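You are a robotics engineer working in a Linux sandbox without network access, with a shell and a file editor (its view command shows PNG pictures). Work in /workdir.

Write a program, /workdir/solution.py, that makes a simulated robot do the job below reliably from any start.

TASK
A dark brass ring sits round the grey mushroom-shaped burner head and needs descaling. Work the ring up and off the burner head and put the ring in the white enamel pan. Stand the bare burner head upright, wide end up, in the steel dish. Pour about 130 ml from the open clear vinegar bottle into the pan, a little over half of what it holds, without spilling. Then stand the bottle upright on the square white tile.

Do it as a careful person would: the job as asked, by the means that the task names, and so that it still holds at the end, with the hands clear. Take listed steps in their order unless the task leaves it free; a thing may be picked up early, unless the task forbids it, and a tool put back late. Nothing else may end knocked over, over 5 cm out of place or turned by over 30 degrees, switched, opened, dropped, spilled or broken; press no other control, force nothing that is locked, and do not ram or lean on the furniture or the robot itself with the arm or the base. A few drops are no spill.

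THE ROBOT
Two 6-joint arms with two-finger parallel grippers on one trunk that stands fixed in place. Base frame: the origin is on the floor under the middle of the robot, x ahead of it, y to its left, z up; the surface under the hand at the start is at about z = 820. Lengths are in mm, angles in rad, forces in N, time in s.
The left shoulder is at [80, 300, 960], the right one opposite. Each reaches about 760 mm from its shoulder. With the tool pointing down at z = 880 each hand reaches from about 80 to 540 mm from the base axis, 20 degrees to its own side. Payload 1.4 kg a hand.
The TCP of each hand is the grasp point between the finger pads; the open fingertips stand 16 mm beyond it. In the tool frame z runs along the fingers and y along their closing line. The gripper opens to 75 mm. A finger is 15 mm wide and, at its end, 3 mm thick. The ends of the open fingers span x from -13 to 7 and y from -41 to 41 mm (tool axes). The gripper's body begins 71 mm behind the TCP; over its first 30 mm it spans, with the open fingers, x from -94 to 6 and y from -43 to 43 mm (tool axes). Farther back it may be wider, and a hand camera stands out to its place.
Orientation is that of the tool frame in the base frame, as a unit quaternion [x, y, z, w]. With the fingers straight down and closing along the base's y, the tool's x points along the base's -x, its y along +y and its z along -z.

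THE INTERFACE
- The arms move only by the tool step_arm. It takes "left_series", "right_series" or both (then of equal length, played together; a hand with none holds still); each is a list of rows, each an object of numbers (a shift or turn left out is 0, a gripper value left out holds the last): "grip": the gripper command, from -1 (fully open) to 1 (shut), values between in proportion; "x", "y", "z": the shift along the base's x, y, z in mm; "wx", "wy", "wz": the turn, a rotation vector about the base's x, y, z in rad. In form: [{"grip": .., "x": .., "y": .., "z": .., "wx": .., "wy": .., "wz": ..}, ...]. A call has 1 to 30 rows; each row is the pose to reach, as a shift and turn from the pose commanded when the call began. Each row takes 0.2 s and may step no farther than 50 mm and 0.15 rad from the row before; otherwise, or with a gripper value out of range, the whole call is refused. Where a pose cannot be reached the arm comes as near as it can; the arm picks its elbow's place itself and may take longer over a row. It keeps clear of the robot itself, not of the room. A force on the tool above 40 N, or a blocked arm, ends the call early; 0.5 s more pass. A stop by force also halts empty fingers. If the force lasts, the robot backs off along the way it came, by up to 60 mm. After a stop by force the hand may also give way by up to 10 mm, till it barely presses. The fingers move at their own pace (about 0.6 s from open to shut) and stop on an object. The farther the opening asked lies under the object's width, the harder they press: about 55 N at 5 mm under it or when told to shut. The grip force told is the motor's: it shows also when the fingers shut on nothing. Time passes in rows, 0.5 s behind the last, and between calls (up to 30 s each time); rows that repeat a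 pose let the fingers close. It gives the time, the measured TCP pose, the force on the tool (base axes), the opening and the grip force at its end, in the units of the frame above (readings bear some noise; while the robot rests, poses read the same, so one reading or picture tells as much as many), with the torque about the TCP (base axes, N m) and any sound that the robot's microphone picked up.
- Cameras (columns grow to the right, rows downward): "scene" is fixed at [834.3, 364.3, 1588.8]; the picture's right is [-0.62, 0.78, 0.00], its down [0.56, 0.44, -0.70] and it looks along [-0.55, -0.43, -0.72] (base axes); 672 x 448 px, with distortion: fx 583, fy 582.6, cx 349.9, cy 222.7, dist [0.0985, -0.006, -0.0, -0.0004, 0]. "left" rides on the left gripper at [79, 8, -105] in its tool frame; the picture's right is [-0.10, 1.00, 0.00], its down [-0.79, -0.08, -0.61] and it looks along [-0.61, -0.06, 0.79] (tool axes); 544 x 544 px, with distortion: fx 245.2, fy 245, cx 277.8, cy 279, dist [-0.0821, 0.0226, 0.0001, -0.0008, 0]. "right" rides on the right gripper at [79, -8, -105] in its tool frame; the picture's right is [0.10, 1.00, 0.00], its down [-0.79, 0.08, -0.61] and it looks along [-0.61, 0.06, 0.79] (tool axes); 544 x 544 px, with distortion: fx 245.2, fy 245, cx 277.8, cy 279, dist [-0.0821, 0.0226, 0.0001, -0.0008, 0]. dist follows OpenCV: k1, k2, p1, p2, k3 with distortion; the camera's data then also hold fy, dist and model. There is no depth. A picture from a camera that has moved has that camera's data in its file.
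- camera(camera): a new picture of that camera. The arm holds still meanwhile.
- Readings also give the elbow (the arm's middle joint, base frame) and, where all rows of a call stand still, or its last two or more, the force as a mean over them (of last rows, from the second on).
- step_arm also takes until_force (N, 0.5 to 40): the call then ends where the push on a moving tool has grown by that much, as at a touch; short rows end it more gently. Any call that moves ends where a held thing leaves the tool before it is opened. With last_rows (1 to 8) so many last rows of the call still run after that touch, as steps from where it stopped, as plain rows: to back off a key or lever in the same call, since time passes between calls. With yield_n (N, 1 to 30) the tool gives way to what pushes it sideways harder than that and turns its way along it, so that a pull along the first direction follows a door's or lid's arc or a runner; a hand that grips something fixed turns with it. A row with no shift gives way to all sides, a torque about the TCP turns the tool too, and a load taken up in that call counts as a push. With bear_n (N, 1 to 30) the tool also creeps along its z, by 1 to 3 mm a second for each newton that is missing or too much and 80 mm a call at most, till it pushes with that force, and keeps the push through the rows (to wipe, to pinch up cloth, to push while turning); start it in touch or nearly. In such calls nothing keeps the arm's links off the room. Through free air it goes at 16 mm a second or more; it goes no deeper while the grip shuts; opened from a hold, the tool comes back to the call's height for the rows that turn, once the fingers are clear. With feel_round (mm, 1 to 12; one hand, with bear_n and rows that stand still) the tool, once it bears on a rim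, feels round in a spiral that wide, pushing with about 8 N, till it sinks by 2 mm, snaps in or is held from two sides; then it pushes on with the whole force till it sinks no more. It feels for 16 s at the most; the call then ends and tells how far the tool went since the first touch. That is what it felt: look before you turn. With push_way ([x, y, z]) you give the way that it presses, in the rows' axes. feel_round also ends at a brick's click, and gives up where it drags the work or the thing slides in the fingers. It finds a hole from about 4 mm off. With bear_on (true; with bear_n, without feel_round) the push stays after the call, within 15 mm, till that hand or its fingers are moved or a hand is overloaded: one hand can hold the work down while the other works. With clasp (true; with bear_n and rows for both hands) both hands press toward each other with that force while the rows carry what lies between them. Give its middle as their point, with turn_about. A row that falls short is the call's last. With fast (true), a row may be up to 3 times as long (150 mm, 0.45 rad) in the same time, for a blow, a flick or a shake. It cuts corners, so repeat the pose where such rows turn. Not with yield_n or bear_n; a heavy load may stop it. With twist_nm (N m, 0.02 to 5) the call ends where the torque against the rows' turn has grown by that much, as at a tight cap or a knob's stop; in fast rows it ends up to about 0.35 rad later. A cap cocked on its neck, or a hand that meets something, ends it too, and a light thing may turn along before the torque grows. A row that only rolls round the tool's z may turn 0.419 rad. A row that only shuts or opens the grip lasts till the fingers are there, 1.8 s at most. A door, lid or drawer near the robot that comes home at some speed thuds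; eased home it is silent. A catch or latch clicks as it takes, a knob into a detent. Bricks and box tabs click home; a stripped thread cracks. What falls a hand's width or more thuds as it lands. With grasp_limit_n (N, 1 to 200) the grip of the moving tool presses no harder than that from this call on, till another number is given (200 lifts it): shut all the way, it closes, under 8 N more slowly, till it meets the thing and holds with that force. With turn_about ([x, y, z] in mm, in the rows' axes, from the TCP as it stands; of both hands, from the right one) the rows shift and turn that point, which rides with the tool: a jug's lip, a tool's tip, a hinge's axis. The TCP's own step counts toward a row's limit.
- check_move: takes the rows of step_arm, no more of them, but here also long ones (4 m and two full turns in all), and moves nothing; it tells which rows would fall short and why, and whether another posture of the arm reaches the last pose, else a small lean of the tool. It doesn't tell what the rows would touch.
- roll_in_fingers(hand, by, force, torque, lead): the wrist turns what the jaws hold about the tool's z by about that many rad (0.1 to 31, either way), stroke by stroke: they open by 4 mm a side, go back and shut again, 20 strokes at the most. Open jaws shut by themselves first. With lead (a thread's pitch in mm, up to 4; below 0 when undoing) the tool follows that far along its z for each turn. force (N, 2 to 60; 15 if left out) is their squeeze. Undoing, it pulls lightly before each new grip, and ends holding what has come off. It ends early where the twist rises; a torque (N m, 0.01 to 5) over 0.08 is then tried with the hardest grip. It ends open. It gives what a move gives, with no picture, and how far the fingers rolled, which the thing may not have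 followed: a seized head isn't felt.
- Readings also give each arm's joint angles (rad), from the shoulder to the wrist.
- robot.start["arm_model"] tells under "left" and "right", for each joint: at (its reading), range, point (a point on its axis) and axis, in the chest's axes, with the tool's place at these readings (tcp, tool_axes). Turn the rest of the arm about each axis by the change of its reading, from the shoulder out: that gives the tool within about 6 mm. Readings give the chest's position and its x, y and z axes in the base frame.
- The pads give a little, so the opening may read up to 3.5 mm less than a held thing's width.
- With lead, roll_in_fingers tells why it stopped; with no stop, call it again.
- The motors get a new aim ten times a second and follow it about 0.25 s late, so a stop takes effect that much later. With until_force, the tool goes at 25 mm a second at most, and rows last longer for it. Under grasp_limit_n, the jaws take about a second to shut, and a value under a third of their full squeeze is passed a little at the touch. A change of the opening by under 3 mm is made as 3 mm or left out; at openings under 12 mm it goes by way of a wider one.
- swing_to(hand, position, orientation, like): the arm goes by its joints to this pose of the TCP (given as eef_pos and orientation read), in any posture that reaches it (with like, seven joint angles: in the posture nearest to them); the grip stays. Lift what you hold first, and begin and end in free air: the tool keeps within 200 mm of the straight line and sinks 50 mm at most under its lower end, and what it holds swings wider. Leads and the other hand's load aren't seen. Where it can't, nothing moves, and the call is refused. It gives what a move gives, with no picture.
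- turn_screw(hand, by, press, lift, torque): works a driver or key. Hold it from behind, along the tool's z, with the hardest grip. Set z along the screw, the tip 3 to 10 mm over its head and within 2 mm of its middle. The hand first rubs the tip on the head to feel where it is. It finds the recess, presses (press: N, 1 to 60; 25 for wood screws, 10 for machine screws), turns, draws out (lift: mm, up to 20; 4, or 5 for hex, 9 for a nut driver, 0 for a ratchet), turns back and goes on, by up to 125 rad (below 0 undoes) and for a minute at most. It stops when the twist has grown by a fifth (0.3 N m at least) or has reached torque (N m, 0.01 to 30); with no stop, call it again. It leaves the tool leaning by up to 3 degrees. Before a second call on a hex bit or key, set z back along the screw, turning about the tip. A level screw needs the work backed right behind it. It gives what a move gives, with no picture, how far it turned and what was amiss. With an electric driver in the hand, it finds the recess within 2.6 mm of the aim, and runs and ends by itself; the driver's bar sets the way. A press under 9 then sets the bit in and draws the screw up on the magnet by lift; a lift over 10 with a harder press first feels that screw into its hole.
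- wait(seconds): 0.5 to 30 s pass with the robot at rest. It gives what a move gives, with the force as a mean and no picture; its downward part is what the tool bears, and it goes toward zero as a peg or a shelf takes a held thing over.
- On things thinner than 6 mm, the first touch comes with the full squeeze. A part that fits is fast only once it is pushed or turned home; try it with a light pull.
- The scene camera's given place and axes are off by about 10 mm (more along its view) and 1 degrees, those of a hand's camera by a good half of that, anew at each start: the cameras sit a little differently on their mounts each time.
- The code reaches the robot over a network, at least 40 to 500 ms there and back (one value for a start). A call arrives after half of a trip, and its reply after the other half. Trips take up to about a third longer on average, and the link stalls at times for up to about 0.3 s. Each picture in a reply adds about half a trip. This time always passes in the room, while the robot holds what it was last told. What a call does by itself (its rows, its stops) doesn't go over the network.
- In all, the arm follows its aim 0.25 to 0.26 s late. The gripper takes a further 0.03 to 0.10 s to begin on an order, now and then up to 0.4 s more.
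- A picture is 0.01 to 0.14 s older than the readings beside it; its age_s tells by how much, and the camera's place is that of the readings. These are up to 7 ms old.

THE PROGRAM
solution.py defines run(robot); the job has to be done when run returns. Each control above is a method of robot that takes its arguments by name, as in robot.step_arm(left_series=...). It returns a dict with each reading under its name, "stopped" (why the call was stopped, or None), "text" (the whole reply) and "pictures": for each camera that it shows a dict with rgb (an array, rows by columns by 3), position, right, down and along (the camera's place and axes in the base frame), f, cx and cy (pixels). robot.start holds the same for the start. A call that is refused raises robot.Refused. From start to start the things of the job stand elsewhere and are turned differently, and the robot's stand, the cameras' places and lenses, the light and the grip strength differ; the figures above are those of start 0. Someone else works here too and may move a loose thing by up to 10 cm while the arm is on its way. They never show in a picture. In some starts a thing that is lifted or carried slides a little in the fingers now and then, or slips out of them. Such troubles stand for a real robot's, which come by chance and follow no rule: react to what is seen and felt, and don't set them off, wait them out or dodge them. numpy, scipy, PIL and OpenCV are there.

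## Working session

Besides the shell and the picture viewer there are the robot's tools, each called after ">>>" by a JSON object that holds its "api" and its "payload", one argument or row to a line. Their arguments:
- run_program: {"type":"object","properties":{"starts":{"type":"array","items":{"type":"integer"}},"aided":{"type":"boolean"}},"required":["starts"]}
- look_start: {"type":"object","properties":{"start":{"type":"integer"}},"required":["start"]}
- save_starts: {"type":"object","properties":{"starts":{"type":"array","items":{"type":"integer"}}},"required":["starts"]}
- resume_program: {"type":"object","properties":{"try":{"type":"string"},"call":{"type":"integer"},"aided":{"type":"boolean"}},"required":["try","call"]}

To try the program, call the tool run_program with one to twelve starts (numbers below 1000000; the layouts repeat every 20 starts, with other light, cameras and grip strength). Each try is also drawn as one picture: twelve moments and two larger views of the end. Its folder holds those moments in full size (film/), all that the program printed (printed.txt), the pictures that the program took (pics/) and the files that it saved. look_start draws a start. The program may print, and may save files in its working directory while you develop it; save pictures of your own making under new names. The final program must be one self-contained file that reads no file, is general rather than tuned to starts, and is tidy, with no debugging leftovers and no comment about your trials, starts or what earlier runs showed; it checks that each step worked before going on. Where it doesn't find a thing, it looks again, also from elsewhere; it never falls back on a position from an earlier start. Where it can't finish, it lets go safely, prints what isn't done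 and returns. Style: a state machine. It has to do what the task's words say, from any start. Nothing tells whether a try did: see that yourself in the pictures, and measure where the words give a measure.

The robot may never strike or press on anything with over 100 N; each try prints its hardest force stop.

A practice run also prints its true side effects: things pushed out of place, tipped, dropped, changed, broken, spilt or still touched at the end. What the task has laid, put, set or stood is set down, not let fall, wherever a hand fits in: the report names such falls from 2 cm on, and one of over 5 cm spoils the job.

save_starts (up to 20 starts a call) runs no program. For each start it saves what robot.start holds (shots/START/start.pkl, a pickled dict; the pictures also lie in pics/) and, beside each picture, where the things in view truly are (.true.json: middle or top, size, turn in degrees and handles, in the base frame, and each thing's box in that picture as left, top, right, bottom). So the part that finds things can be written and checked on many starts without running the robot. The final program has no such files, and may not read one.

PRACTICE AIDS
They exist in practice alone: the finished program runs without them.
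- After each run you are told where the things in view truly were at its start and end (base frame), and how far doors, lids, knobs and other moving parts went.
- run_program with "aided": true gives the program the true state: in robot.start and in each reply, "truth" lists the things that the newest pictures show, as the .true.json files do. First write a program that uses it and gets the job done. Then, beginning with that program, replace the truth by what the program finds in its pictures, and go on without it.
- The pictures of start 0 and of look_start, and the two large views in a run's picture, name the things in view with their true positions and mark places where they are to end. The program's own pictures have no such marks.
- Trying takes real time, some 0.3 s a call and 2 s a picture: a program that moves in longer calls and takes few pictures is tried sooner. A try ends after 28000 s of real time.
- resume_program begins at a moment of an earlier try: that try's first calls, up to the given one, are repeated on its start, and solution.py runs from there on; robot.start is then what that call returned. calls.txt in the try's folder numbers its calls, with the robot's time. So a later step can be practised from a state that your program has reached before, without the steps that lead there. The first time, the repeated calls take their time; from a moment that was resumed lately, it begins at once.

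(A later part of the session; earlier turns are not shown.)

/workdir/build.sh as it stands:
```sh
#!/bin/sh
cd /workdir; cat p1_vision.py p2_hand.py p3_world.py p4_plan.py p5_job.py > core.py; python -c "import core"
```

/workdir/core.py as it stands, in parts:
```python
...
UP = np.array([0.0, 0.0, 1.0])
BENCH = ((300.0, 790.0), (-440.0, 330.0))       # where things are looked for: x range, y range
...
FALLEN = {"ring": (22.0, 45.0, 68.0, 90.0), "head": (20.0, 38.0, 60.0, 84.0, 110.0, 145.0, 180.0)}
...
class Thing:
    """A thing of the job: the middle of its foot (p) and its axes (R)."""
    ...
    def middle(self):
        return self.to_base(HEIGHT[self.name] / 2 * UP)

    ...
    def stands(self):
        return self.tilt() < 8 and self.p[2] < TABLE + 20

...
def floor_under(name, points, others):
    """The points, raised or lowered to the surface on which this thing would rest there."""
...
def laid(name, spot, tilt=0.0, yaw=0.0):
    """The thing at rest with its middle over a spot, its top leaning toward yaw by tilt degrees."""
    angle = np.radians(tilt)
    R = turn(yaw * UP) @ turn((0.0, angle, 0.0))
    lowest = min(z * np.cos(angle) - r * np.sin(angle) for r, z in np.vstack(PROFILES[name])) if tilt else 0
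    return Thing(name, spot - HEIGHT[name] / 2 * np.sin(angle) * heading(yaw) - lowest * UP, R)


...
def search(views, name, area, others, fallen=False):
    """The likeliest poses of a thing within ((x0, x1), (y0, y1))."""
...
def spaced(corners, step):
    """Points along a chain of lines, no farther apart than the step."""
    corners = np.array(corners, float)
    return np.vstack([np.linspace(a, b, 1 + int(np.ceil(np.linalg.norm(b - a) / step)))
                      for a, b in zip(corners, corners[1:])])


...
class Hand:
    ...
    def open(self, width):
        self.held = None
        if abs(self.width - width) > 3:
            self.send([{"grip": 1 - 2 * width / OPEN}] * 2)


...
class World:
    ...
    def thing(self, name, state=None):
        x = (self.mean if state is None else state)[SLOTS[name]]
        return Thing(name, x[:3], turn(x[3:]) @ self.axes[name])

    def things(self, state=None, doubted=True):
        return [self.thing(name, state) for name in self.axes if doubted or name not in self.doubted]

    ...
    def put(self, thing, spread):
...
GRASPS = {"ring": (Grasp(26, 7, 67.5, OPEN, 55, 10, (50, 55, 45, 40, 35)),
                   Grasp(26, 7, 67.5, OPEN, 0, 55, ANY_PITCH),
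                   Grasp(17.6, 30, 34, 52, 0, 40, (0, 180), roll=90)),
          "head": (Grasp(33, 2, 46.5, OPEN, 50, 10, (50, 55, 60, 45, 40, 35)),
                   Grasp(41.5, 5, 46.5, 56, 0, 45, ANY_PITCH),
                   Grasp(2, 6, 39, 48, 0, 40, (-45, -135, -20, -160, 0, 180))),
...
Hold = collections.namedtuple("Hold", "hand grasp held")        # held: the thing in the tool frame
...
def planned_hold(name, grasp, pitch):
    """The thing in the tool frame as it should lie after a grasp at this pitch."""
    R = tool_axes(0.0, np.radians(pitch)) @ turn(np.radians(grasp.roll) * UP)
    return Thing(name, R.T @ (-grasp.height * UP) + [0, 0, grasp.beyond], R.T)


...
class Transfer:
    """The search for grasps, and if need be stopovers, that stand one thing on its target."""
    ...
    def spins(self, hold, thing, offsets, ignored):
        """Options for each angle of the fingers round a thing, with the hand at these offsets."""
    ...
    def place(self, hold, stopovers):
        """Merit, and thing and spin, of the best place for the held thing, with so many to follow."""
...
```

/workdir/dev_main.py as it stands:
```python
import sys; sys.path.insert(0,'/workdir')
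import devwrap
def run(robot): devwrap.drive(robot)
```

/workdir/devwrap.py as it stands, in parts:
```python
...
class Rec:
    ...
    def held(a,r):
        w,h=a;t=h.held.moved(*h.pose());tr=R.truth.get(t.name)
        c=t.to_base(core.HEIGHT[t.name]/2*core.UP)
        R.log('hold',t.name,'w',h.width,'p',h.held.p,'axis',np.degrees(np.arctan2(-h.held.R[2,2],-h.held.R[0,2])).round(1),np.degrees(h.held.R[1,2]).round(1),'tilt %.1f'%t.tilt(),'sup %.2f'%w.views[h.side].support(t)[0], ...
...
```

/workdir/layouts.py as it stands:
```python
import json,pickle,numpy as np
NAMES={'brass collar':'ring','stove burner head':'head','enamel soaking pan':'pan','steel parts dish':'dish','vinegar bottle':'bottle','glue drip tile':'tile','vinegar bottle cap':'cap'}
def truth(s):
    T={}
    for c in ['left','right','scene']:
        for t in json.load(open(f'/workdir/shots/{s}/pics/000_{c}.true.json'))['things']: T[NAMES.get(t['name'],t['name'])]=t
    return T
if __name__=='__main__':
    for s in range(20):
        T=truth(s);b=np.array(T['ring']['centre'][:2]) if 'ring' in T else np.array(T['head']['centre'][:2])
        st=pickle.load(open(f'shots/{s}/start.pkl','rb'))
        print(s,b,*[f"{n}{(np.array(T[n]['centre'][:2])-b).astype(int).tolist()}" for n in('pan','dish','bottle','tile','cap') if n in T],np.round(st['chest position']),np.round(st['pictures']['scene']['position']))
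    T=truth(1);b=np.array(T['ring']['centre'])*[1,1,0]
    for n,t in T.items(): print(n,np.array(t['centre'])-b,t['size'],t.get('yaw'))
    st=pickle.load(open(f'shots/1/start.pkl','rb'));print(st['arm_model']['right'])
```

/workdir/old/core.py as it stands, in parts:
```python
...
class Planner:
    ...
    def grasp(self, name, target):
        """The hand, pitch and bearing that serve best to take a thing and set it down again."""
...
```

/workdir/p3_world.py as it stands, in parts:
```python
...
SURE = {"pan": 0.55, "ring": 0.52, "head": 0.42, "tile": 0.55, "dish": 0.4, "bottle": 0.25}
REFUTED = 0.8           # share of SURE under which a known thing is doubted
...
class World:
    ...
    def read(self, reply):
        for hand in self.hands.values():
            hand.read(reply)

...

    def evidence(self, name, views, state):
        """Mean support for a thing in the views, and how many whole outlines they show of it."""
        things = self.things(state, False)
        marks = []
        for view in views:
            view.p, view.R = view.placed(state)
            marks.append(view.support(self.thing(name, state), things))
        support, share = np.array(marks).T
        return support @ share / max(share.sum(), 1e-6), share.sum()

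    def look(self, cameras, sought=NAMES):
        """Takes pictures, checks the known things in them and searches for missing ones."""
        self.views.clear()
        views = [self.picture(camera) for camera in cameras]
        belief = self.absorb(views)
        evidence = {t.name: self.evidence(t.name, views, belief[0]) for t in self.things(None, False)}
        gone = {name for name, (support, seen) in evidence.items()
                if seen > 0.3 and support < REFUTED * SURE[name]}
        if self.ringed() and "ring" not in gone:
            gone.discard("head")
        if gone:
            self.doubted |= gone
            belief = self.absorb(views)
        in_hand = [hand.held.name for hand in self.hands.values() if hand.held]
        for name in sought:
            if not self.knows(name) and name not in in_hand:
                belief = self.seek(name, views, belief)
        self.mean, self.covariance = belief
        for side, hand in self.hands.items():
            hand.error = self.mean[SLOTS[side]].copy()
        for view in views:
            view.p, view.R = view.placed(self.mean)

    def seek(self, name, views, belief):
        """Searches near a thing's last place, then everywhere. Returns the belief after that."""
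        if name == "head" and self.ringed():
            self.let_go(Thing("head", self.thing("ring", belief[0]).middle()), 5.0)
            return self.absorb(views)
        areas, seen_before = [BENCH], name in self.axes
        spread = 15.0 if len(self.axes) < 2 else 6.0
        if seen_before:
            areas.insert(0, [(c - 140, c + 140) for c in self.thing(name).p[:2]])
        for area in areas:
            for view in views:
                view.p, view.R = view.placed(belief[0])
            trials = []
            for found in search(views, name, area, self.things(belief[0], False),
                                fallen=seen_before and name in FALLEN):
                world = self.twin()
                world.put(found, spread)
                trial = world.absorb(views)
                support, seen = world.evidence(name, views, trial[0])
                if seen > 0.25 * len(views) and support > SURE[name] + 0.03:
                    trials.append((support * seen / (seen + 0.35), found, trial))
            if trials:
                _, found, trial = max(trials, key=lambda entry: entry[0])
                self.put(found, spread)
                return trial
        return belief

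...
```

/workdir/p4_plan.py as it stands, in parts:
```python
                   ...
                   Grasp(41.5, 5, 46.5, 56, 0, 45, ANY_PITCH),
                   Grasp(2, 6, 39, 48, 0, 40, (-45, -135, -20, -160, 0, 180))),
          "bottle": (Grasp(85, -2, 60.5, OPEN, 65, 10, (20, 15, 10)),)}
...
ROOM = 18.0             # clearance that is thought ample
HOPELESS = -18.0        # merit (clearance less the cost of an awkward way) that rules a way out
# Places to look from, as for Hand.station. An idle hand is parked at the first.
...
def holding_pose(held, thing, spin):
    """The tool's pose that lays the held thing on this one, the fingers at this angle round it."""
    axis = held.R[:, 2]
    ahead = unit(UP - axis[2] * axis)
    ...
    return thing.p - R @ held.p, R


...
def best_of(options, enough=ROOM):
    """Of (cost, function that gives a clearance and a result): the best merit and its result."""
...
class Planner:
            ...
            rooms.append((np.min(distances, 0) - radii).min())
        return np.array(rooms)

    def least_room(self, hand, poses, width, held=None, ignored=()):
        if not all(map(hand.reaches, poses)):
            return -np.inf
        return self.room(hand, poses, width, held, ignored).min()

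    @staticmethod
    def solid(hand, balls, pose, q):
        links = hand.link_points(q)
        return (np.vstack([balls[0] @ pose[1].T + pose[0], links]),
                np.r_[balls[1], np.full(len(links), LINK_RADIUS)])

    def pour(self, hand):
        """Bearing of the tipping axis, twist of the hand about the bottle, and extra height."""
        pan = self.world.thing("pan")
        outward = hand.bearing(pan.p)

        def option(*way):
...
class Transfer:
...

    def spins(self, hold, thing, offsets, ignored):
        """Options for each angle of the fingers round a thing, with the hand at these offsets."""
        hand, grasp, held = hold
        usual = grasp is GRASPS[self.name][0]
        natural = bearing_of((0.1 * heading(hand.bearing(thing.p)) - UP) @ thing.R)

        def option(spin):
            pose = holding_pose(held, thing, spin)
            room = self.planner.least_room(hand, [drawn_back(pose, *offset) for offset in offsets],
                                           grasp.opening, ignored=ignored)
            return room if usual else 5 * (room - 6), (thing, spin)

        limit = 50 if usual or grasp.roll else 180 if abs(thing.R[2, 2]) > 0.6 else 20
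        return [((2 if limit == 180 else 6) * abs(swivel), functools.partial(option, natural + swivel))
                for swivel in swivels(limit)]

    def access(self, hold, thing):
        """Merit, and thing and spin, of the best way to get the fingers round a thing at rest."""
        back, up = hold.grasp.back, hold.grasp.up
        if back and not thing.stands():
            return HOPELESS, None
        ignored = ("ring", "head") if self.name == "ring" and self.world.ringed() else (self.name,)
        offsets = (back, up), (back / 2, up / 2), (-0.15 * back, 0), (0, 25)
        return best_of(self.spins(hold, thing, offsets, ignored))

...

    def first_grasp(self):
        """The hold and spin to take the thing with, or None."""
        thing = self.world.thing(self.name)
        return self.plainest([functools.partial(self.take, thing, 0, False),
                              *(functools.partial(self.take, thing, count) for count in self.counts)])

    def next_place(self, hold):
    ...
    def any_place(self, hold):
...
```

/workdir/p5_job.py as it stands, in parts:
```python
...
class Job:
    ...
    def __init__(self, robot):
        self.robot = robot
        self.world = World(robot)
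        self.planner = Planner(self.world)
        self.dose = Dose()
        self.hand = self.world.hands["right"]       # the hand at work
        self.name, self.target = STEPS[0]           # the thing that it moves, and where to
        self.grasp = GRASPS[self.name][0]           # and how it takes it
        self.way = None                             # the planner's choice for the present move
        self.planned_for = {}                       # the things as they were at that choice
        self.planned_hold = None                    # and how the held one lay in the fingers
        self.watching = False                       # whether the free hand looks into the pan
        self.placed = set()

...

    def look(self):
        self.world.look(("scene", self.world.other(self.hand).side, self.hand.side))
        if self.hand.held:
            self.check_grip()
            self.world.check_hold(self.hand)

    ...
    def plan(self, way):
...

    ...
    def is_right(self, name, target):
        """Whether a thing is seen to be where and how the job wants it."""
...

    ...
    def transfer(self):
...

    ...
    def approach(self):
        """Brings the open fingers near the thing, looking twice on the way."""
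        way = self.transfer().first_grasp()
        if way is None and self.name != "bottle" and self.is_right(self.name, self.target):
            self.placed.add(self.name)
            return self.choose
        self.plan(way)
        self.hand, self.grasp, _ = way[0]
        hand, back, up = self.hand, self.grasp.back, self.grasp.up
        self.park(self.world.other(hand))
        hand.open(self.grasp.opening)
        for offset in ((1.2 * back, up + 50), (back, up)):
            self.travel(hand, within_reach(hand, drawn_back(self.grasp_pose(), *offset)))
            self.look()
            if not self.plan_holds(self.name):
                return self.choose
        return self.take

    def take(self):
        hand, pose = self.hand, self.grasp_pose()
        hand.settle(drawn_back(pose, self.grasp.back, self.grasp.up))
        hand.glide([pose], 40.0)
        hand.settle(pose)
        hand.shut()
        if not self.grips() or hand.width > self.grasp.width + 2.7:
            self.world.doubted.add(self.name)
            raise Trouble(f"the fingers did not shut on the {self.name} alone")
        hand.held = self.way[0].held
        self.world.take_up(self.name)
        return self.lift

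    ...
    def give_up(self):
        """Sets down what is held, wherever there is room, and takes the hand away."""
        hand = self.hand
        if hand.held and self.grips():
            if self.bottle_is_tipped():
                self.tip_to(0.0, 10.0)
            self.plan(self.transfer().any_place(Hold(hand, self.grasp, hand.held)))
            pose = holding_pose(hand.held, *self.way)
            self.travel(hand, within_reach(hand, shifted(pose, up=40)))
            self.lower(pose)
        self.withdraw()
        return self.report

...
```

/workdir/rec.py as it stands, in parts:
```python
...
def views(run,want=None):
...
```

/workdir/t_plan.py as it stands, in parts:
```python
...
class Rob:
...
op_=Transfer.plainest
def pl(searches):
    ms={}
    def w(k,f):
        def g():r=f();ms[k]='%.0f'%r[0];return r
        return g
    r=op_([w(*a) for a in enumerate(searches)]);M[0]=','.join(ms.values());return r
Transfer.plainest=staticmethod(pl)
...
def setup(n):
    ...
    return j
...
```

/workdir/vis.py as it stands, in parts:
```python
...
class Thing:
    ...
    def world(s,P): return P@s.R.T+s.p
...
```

View /workdir/v/a.png

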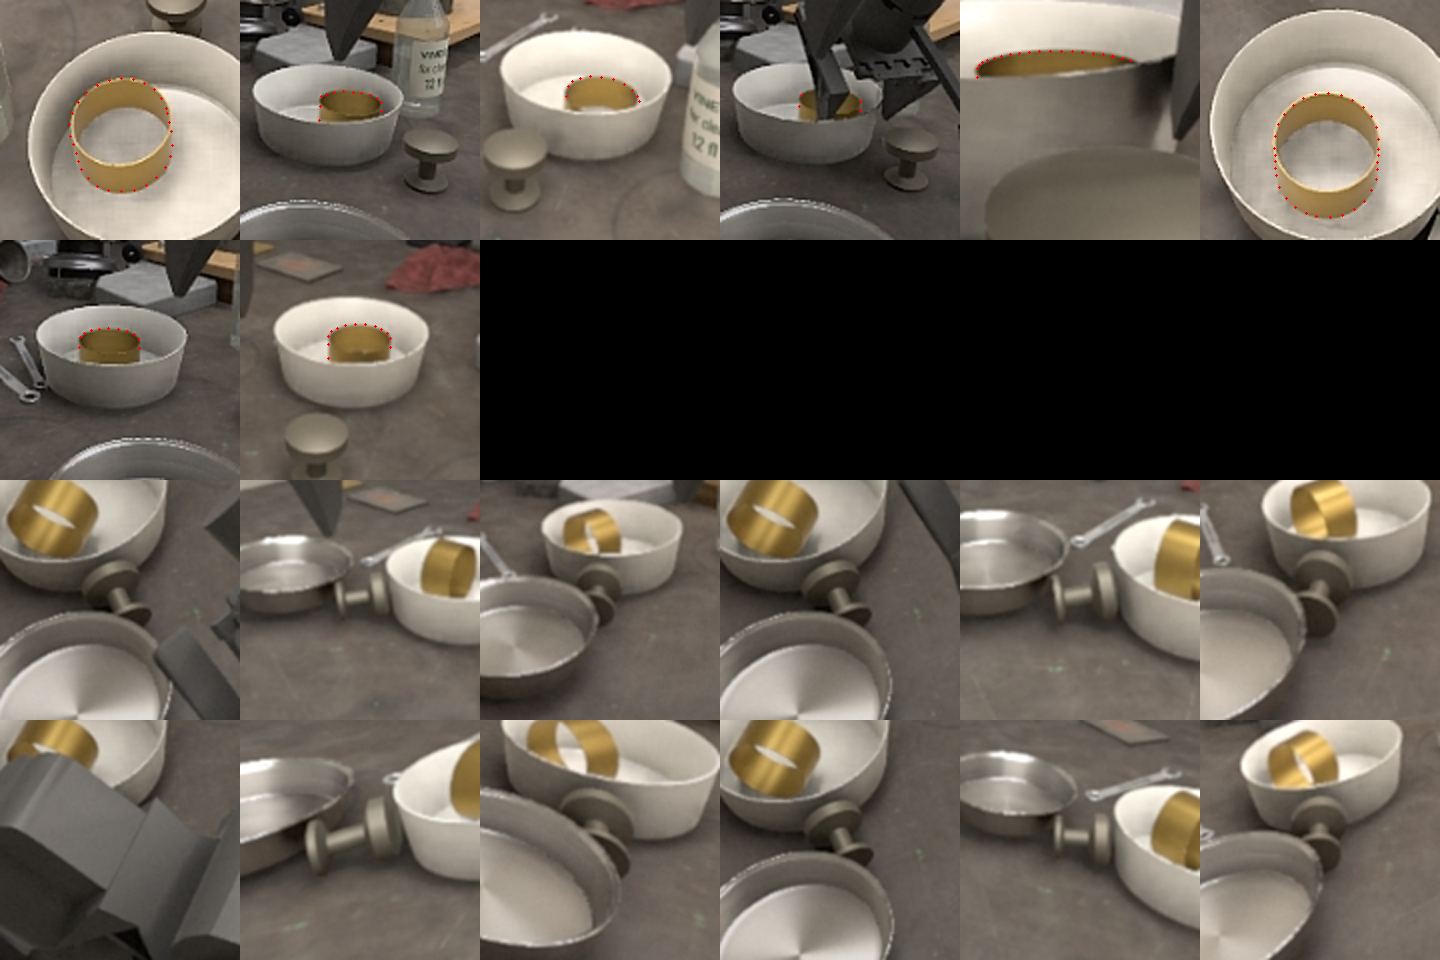

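```bash
cd /workdir; cat > t_why.py <<'E'
from t_plan import *
def why(n,x,y,tilt,yaw,held=None):
    j=setup(n);w=j.world;w.ring_lifted=True;w.put(Thing('ring',w.thing('pan').p+4*UP),1)
    t=laid('head',floor_under('head',np.array([x,y,0.]),w.things()),tilt,np.radians(yaw));w.put(t,1);T=Transfer(w,'head','dish');print('##',n,x,y,tilt,yaw,'dish',w.thing('dish').p[:2],'stops',sorted({tuple(p.middle()[:2].round().tolist()) for _,p in T.stopovers}))
    if held:
        h=Hold(w.hands['left'],GRASPS['head'][2],held);h0=Hold(w.hands['left'],GRASPS['head'][2],planned_hold('head',GRASPS['head'][2],-45));print(h0.held.p)
        for hh in(h0,h):print([round(max(o()[0] for _,o in T.spins(hh,p,((0,40),(0,20),(0,0),(0,25)),('head',)))/5+6,1) for _,p in T.stopovers if not p.stands()])
        return
    for c,h in T.holds:
        if h.grasp is GRASPS['head'][0]:continue
        opts=[o() for _,o in T.spins(h,t,((0,h.grasp.up),(0,h.grasp.up/2),(0,0),(0,25)),('head',))];m=max(o[0] for o in opts)
        if m>-200:print('  ',h.hand.side[0],GRASPS['head'].index(h.grasp),round(np.degrees(np.arctan2(-h.held.R[2,2],-h.held.R[0,2]))),'room %.1f'%(m/5+6),[round(T.place(h,k)[0]) for k in range(3)] if m>-30 else '',end=';')
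    print()
why(7,488,-81,180,0)
h=planned_hold('head',GRASPS['head'][2],-50.4);h.p=np.array([-5.2,1.2,.4]);why(13,534,189,180,0,h)
E
python t_why.py; python - <<'E'
import sys;sys.path.insert(0,'/workdir')
from rec import *
V=views('016_start7',[100,101,102]);print({n:t.middle() for n,t in V[-1].things.items()})
E
```

```text
## 7 488 -81 180 0 dish [389.  85.] stops [(389.0, -169.0), (389.0, -139.0), (389.0, -109.0), (389.0, -79.0), (389.0, -49.0), (439.0, -49.0)]
   l 2 -45 room -1.0 ;   r 2 -45 room -0.1 ;   l 2 -135 room 3.1 [-18, -18, -18];   r 2 -135 room 9.7 [-18, -18, -18];   r 2 -20 room -22.9 ;   l 2 -160 room -12.5 ;   r 2 -160 room -12.5 ;
## 13 534 189 180 0 dish [545. 155.] stops [(490.0, -157.0), (490.0, -127.0), (490.0, -97.0), (490.0, -37.0), (490.0, -7.0), (490.0, 23.0)]
[1.41421356 0.         4.58578644]
[np.float64(2.1), np.float64(-2.6), np.float64(6.5), np.float64(-3.7), -inf, -inf, np.float64(2.1), np.float64(-2.6), np.float64(6.5), np.float64(-2.6), -inf, -inf, np.float64(-1.4), np.float64(-12.6), np.float64(6.4), np.float64(-2.6), -inf, -inf, -inf, np.float64(7.6), -inf, np.float64(8.4), -inf, np.float64(6.6), -inf, np.float64(7.6), -inf, np.float64(8.4), -inf, np.float64(6.6), -inf, np.float64(7.7), -inf, np.float64(8.3), -inf, np.float64(2.5)]
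[-inf, -inf, np.float64(-9.3), np.float64(-22.4), -inf, -inf, -inf, -inf, np.float64(-9.3), np.float64(-22.4), -inf, -inf, np.float64(-14.2), np.float64(-20.7), np.float64(-10.4), np.float64(-22.4), -inf, -inf, -inf, np.float64(-8.6), -inf, np.float64(-8.9), -inf, np.float64(-8.4), -inf, np.float64(-8.6), -inf, np.float64(-8.9), -inf, np.float64(-8.5), -inf, np.float64(-8.7), -inf, np.float64(-8.9), -inf, np.float64(-8.5)]
{'pan': array([579.8, -29. , 847.5]), 'dish': array([385.7,  92.2, 841. ]), 'bottle': array([ 539.4, -202.3,  907.5]), 'tile': array([ 415.3, -280.4,  823. ]), 'ring': array([577.4, -26.8, 841.5]), 'head': array([488.7, -71.8, 845.4])}
```

```bash
cd /workdir; python - <<'E'
s=open('p4_plan.py').read()
s=s.replace("(-45, -135, -20, -160, 0, 180)","(-35, -145, -45, -135, -20, -160, 0, 180)")
s=s.replace("            return room if usual else 5 * (room - 6), (thing, spin)","            return min(room if usual else np.inf, 5 * (room - 6)), (thing, spin)")
s=s.replace("        offsets = (back, up), (back / 2, up / 2), (-0.15 * back, 0), (0, 25)\n","        offsets = *spaced([(back, up), (0, 0)], 8.0), (-0.15 * back, 0), (0, 25)\n")
s=s.replace('''    @staticmethod
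    def plainest(searches):
        """The way of the first search that finds a clear one, else a tight one, else any, or None."""
        for needed in (0.0, HOPELESS / 2, HOPELESS):''','''    @staticmethod
    def plainest(searches, demands=(0.0, HOPELESS / 2, HOPELESS)):
        """The way of the first search that finds a clear one, else a tight one, else any, or None."""
        for needed in demands:''')
s=s.replace('''    def first_grasp(self):
        """The hold and spin to take the thing with, or None."""
        thing = self.world.thing(self.name)
        return self.plainest([functools.partial(self.take, thing, 0, False),
                              *(functools.partial(self.take, thing, count) for count in self.counts)])
''','''    def first_grasp(self, only_if_easy):
        """The hold and spin to take the thing with, or None."""
        thing = self.world.thing(self.name)
        searches = [functools.partial(self.take, thing, 0, False),
                    *(functools.partial(self.take, thing, count) for count in self.counts)]
        return self.plainest(searches[:3], (7.0,)) if only_if_easy else self.plainest(searches)
''')
open('p4_plan.py','w').write(s)

s=open('p5_job.py').read()
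s=s.replace('''        way = self.transfer().first_grasp()
        if way is None and self.name != "bottle" and self.is_right(self.name, self.target):
''','''        fell_in = self.name != "bottle" and self.is_right(self.name, self.target)
        way = self.transfer().first_grasp(only_if_easy=fell_in)
        if fell_in and way is None:
''')
open('p5_job.py','w').write(s)

s=open('p3_world.py').read()
a=s.index("    def evidence(");b=s.index("    def look(")
print(s[a:b])
E
sed -i 's/def pl(searches):/def pl(searches,*d):/; s/r=op_(\[w(\*a) for a in enumerate(searches)\])/r=op_([w(*a) for a in enumerate(searches)],*d)/' t_plan.py; ./build.sh; python t_why.py | head -2;  (python t_plan.py > v/f1.txt 2>&1 & python t_fall.py 4 head 24 > v/f2.txt 2>&1; wait); cut -c1-200 v/f1.txt;  cat v/f2.txt | sed 's/ m[-0-9,]*//g; s/<approach.*//' | cut -c1-200
```

```text
    def evidence(self, name, views, state):
        """Mean support for a thing in the views, and how many whole outlines they show of it."""
        things = self.things(state, False)
        marks = []
        for view in views:
            view.p, view.R = view.placed(state)
            marks.append(view.support(self.thing(name, state), things))
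        support, share = np.array(marks).T
        return support @ share / max(share.sum(), 1e-6), share.sum()


## 7 488 -81 180 0 dish [389.  85.] stops [(389.0, -169.0), (389.0, -139.0), (389.0, -109.0), (389.0, -79.0), (389.0, -49.0), (439.0, -49.0)]
   l 2 -35 room -3.5 ;   r 2 -35 room -0.8 ;   l 2 -145 room 1.2 [-18, -18, -2];   r 2 -145 room 10.4 [-18, -1, -1];   l 2 -45 room -1.0 ;   r 2 -45 room -0.1 ;   l 2 -135 room 3.1 [-18, -18, -18];   r 2 -135 room 9.7 [-18, -18, -18];   r 2 -20 room -22.9 ;   l 2 -160 room -12.5 ;   r 2 -160 room -12.5 ;
0 | r l g0 p50 (sw20) m12 -> goal m14 | h l g0 p50 (sw20) m15 -> goal m18 | b r g0 p20 (sw0) m18 W1 -> goal m18 2.8s
1 | r l g0 p50 (sw20) m12 -> goal m14 | h l g0 p50 (sw20) m15 -> goal m18 | b r g0 p20 (sw0) m18 W1 -> goal m18 2.4s
2 | r l g0 p50 (sw20) m12 -> goal m14 | h l g0 p50 (sw20) m15 -> goal m18 | b r g0 p20 (sw-0) m18 W1 -> goal m18 2.3s
3 | r r g0 p40 (sw0) m-5,-4,-4,-4 -> goal m-3,-4,-4 | h r g0 p50 (sw-10) m16 -> goal m18 | b r g0 p20 (sw-0) m18 W1 -> goal m18 28.1s
4 | r l g0 p40 (sw10) m-4,-3,-3,-3 -> goal m-3,-3,-3 | h l g0 p50 (sw20) m16 -> goal m18 | b r g0 p20 (sw0) m18 W1 -> goal m18 36.9s
5 | r l g0 p40 (sw10) m-4,-3,-3,-3 -> goal m-3,-3,-3 | h l g0 p50 (sw20) m16 -> goal m18 | b r g0 p20 (sw0) m18 W1 -> goal m18 38.1s
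6 | r l g0 p50 (sw10) m13 -> goal m14 | h l g0 p50 (sw20) m16 -> goal m18 | b r g0 p20 (sw-0) m17 W1 -> goal m17 2.7s
7 | r r g0 p50 (sw-10) m13 -> goal m14 | h r g0 p50 (sw-10) m16 -> goal m18 | b r g0 p20 (sw0) m16 W1 -> goal m16 2.9s
8 | r r g0 p40 (sw-0) m6 -> goal m7 | h l g0 p45 (sw20) m15 -> goal m18 | b r g0 p20 (sw0) m18 W1 -> goal m18 2.0s
9 | r r g0 p45 (sw10) m10 -> goal m11 | h r g0 p55 (sw-0) m12 -> goal m17 | b r g0 p20 (sw-0) m18 W1 -> goal m18 2.4s
10 | r l g0 p50 (sw20) m12 -> goal m14 | h l g0 p50 (sw20) m15 -> goal m18 | b r g0 p20 (sw-0) m16 W1 -> goal m16 2.7s
11 | r r g0 p50 (sw-10) m12 -> goal m14 | h l g0 p50 (sw30) m15 -> goal m18 | b r g0 p20 (sw-0) m15 W1 -> goal m15 2.8s
12 | r r g0 p50 (sw-10) m12 -> goal m14 | h l g0 p50 (sw30) m15 -> goal m18 | b r g0 p20 (sw0) m15 W1 -> goal m15 2.9s
13 | r r g0 p40 (sw0) m6 -> goal m7 | h r g0 p40 (sw0) m15 -> goal m18 | b r g0 p20 (sw0) m18 W1 -> goal m18 2.2s
14 | r r g0 p50 (sw0) m14 -> goal m14 | h r g0 p50 (sw-10) m16 -> goal m18 | b r g0 p20 (sw0) m18 W1 -> goal m18 2.4s
15 | r r g0 p55 (sw0) m14 -> goal m14 | h r g0 p45 (sw0) m16 -> goal m18 | b r g0 p20 (sw0) m18 W1 -> goal m18 2.1s
16 | r l g0 p50 (sw20) m12 -> goal m14 | h l g0 p50 (sw20) m15 -> goal m18 | b r g0 p20 (sw0) m17 W1 -> goal m17 2.6s
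17 | r r g0 p50 (sw0) m14 -> goal m14 | h r g0 p45 (sw-10) m15 -> goal m18 | b r g0 p20 (sw0) m18 W1 -> goal m18 2.5s
18 | r r g0 p45 (sw0) m10 -> goal m11 | h r g0 p50 (sw0) m17 -> goal m18 | b r g0 p20 (sw-0) m18 W1 -> goal m18 1.6s
19 | r r g0 p50 (sw-10) m13 -> goal m14 | h r g0 p50 (sw-10) m16 -> goal m17 | b r g0 p20 (sw0) m15 W1 -> goal m15 2.7s
14 out [504. -13.] t36 y151 | h l g1 p45 (sw60) -> goal 0s
12 in [511. 193.] t0 y0 | h l g1 p45 (sw0) -> goal 1s
1 out [523.  79.] t84 y18 | h l g2 p-45 (sw42) -> 450,22 t84 | h r g1 p35 (sw49) -> goal 20s
14 out [ 585. -166.] t0 y0 | h r g1 p35 (sw-40) -> goal 2s
10 in [489. 217.] t180 y17 | h r g2 p-145 (sw10) -> 432,-167 t84 | h r g1 p45 (sw-91) -> goal 28s
12 in [466. 209.] t36 y26 | h l g1 p45 (sw16) -> goal 0s
4 out [554.  52.] t36 y30 | h l g1 p45 (sw-35) -> goal 0s
1 in [576. 193.] t84 y-8 | h l g2 p-45 (sw3) -> 450,22 t84 | h r g1 p35 (sw49) -> goal 18s
7 in [384.  61.] t84 y135 | h l g1 p125 (sw-8) -> goal 0s
9 in [478.  21.] t84 y-92 | h r g1 p125 (sw53) -> goal 0s
15 out [549. -25.] t84 y59 NOGRASP -18,-18,-18,-18 
10 in [506. 160.] t180 y152 | h r g2 p-145 (sw-0) -> 432,-167 t84 | h r g1 p45 (sw-91) -> goal 29s
0 in [455. 222.] t0 y0 | h l g1 p45 (sw-0) -> goal 1s
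10 out [559. 120.] t36 y137 NOGRASP -18,-18,-18,-18 
16 out [471.  66.] t180 y45 | h l g2 p-45 (sw60) -> 402,32 t84 | h r g1 p35 (sw77) -> goal 21s
9 out [571.  76.] t84 y-51 NOGRASP -18,-18,-18,-18 
12 in [490. 190.] t180 y97 | h r g2 p-145 (sw-0) -> 370,-85 t84 | h l g1 p125 (sw-29) -> goal 30s
18 out [541. -70.] t36 y13 | h r g1 p20 (sw-10) -> 470,-207 t84 | h r g1 p45 (sw-91) -> goal 5s
6 in [539. 211.] t0 y0 | h l g0 p50 (sw-30) -> goal 1s
0 out [463.  -1.] t84 y-168 | h l g1 p125 (sw44) -> goal 0s
5 in [554. 199.] t36 y-88 | h l g1 p45 (sw-41) -> goal 0s
3 in [504. 139.] t36 y27 | h l g1 p45 (sw20) -> goal 0s
0 out [507.   8.] t84 y15 | h r g2 p-45 (sw-19) -> 430,36 t84 | h l g1 p160 (sw-103) -> 456,78 t84 | h l g1 p125 (sw83) -> goal 39s
1 out [589. 161.] t84 y5 NOGRASP -18,-18,-18,-18 
```

```bash
cd /workdir; python - <<'E'
s=open('p4_plan.py').read()
s=s.replace('''    def spins(self, hold, thing, offsets, ignored):''','''    def spins(self, hold, thing, offsets, ignored, least=-np.inf):''')
s=s.replace("            return min(room if usual else np.inf, 5 * (room - 6)), (thing, spin)","""            merit = room if usual else 5 * (room - 6)
            return merit if room > least else -np.inf, (thing, spin)""")
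s=s.replace("        return best_of(self.spins(hold, thing, offsets, ignored))","        return best_of(self.spins(hold, thing, offsets, ignored, TOUCH))")
s=s.replace('''HOPELESS = -18.0''','''TOUCH = 2.5             # clearance under which a thin wall may run through a finger
HOPELESS = -18.0''')
open('p4_plan.py','w').write(s)

s=open('p3_world.py').read()
s=s.replace('''        """Mean support for a thing in the views, and how many whole outlines they show of it."""''','''        """Mean support for a thing, how many whole outlines of it show, and how many views agree."""''')
s=s.replace('''        return support @ share / max(share.sum(), 1e-6), share.sum()
''','''        agreeing = np.sum((share > 0.25) & (support > REFUTED * SURE[name]))
        return support @ share / max(share.sum(), 1e-6), share.sum(), agreeing
''')
s=s.replace("for name, (support, seen) in evidence.items()","for name, (support, seen, _) in evidence.items()")
s=s.replace('''        areas, seen_before = [BENCH], name in self.axes
''','''        areas, fallen = [BENCH], name in self.axes and name in FALLEN
''').replace("        if seen_before:\n","        if name in self.axes:\n")
s=s.replace('''            for found in search(views, name, area, self.things(belief[0], False),
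                                fallen=seen_before and name in FALLEN):''','''            for found in search(views, name, area, self.things(belief[0], False), fallen):''')
s=s.replace('''                support, seen = world.evidence(name, views, trial[0])
                if seen > 0.25 * len(views) and support > SURE[name] + 0.03:''','''                support, seen, agreeing = world.evidence(name, views, trial[0])
                if seen > 0.25 * len(views) and support > SURE[name] + 0.03 and agreeing > fallen:''')
open('p3_world.py','w').write(s)

s=open('p5_job.py').read()
s=s.replace('''        self.watching = False ''','''        self.origin = None                          # the held thing where it was taken, and the spin
        self.watching = False ''')
s=s.replace('''        hand.held = self.way[0].held
''','''        hand.held, self.origin = self.way[0].held, (self.world.thing(self.name), self.way[1])
''')
s=s.replace('''            self.plan(self.transfer().any_place(Hold(hand, self.grasp, hand.held)))
            pose = holding_pose(hand.held, *self.way)
''','''            way = self.transfer().any_place(Hold(hand, self.grasp, hand.held)) or self.origin
            pose = holding_pose(hand.held, *way)
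''')
open('p5_job.py','w').write(s)
E
./build.sh; python t_plan.py | cut -c1-200 | sed -n '1p;4,6p;9,10p;12,14p'; cp dev_main.py solution.py
```

```text
0 | r l g0 p50 (sw20) m12 -> goal m14 | h l g0 p50 (sw20) m15 -> goal m18 | b r g0 p20 (sw0) m18 W1 -> goal m18 2.8s
3 | r r g0 p35 (sw0) m2 -> goal m4 | h r g0 p50 (sw-10) m16 -> goal m18 | b r g0 p20 (sw-0) m18 W1 -> goal m18 2.2s
4 | r l g0 p35 (sw0) m3 -> goal m4 | h l g0 p50 (sw20) m16 -> goal m18 | b r g0 p20 (sw0) m18 W1 -> goal m18 1.9s
5 | r l g0 p35 (sw0) m3 -> goal m4 | h l g0 p50 (sw20) m16 -> goal m18 | b r g0 p20 (sw0) m18 W1 -> goal m18 1.9s
8 | r r g0 p40 (sw-0) m6 -> goal m7 | h l g0 p45 (sw20) m15 -> goal m18 | b r g0 p20 (sw0) m18 W1 -> goal m18 1.9s
9 | r r g0 p45 (sw10) m10 -> goal m11 | h r g0 p55 (sw-0) m12 -> goal m17 | b r g0 p20 (sw-0) m18 W1 -> goal m18 2.0s
11 | r r g0 p50 (sw-10) m12 -> goal m14 | h l g0 p50 (sw30) m15 -> goal m18 | b r g0 p20 (sw-0) m15 W1 -> goal m15 2.6s
12 | r r g0 p50 (sw-10) m12 -> goal m14 | h l g0 p50 (sw30) m15 -> goal m18 | b r g0 p20 (sw0) m15 W1 -> goal m15 2.3s
13 | r r g0 p40 (sw0) m6 -> goal m7 | h r g0 p40 (sw0) m15 -> goal m18 | b r g0 p20 (sw0) m18 W1 -> goal m18 1.7s
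```

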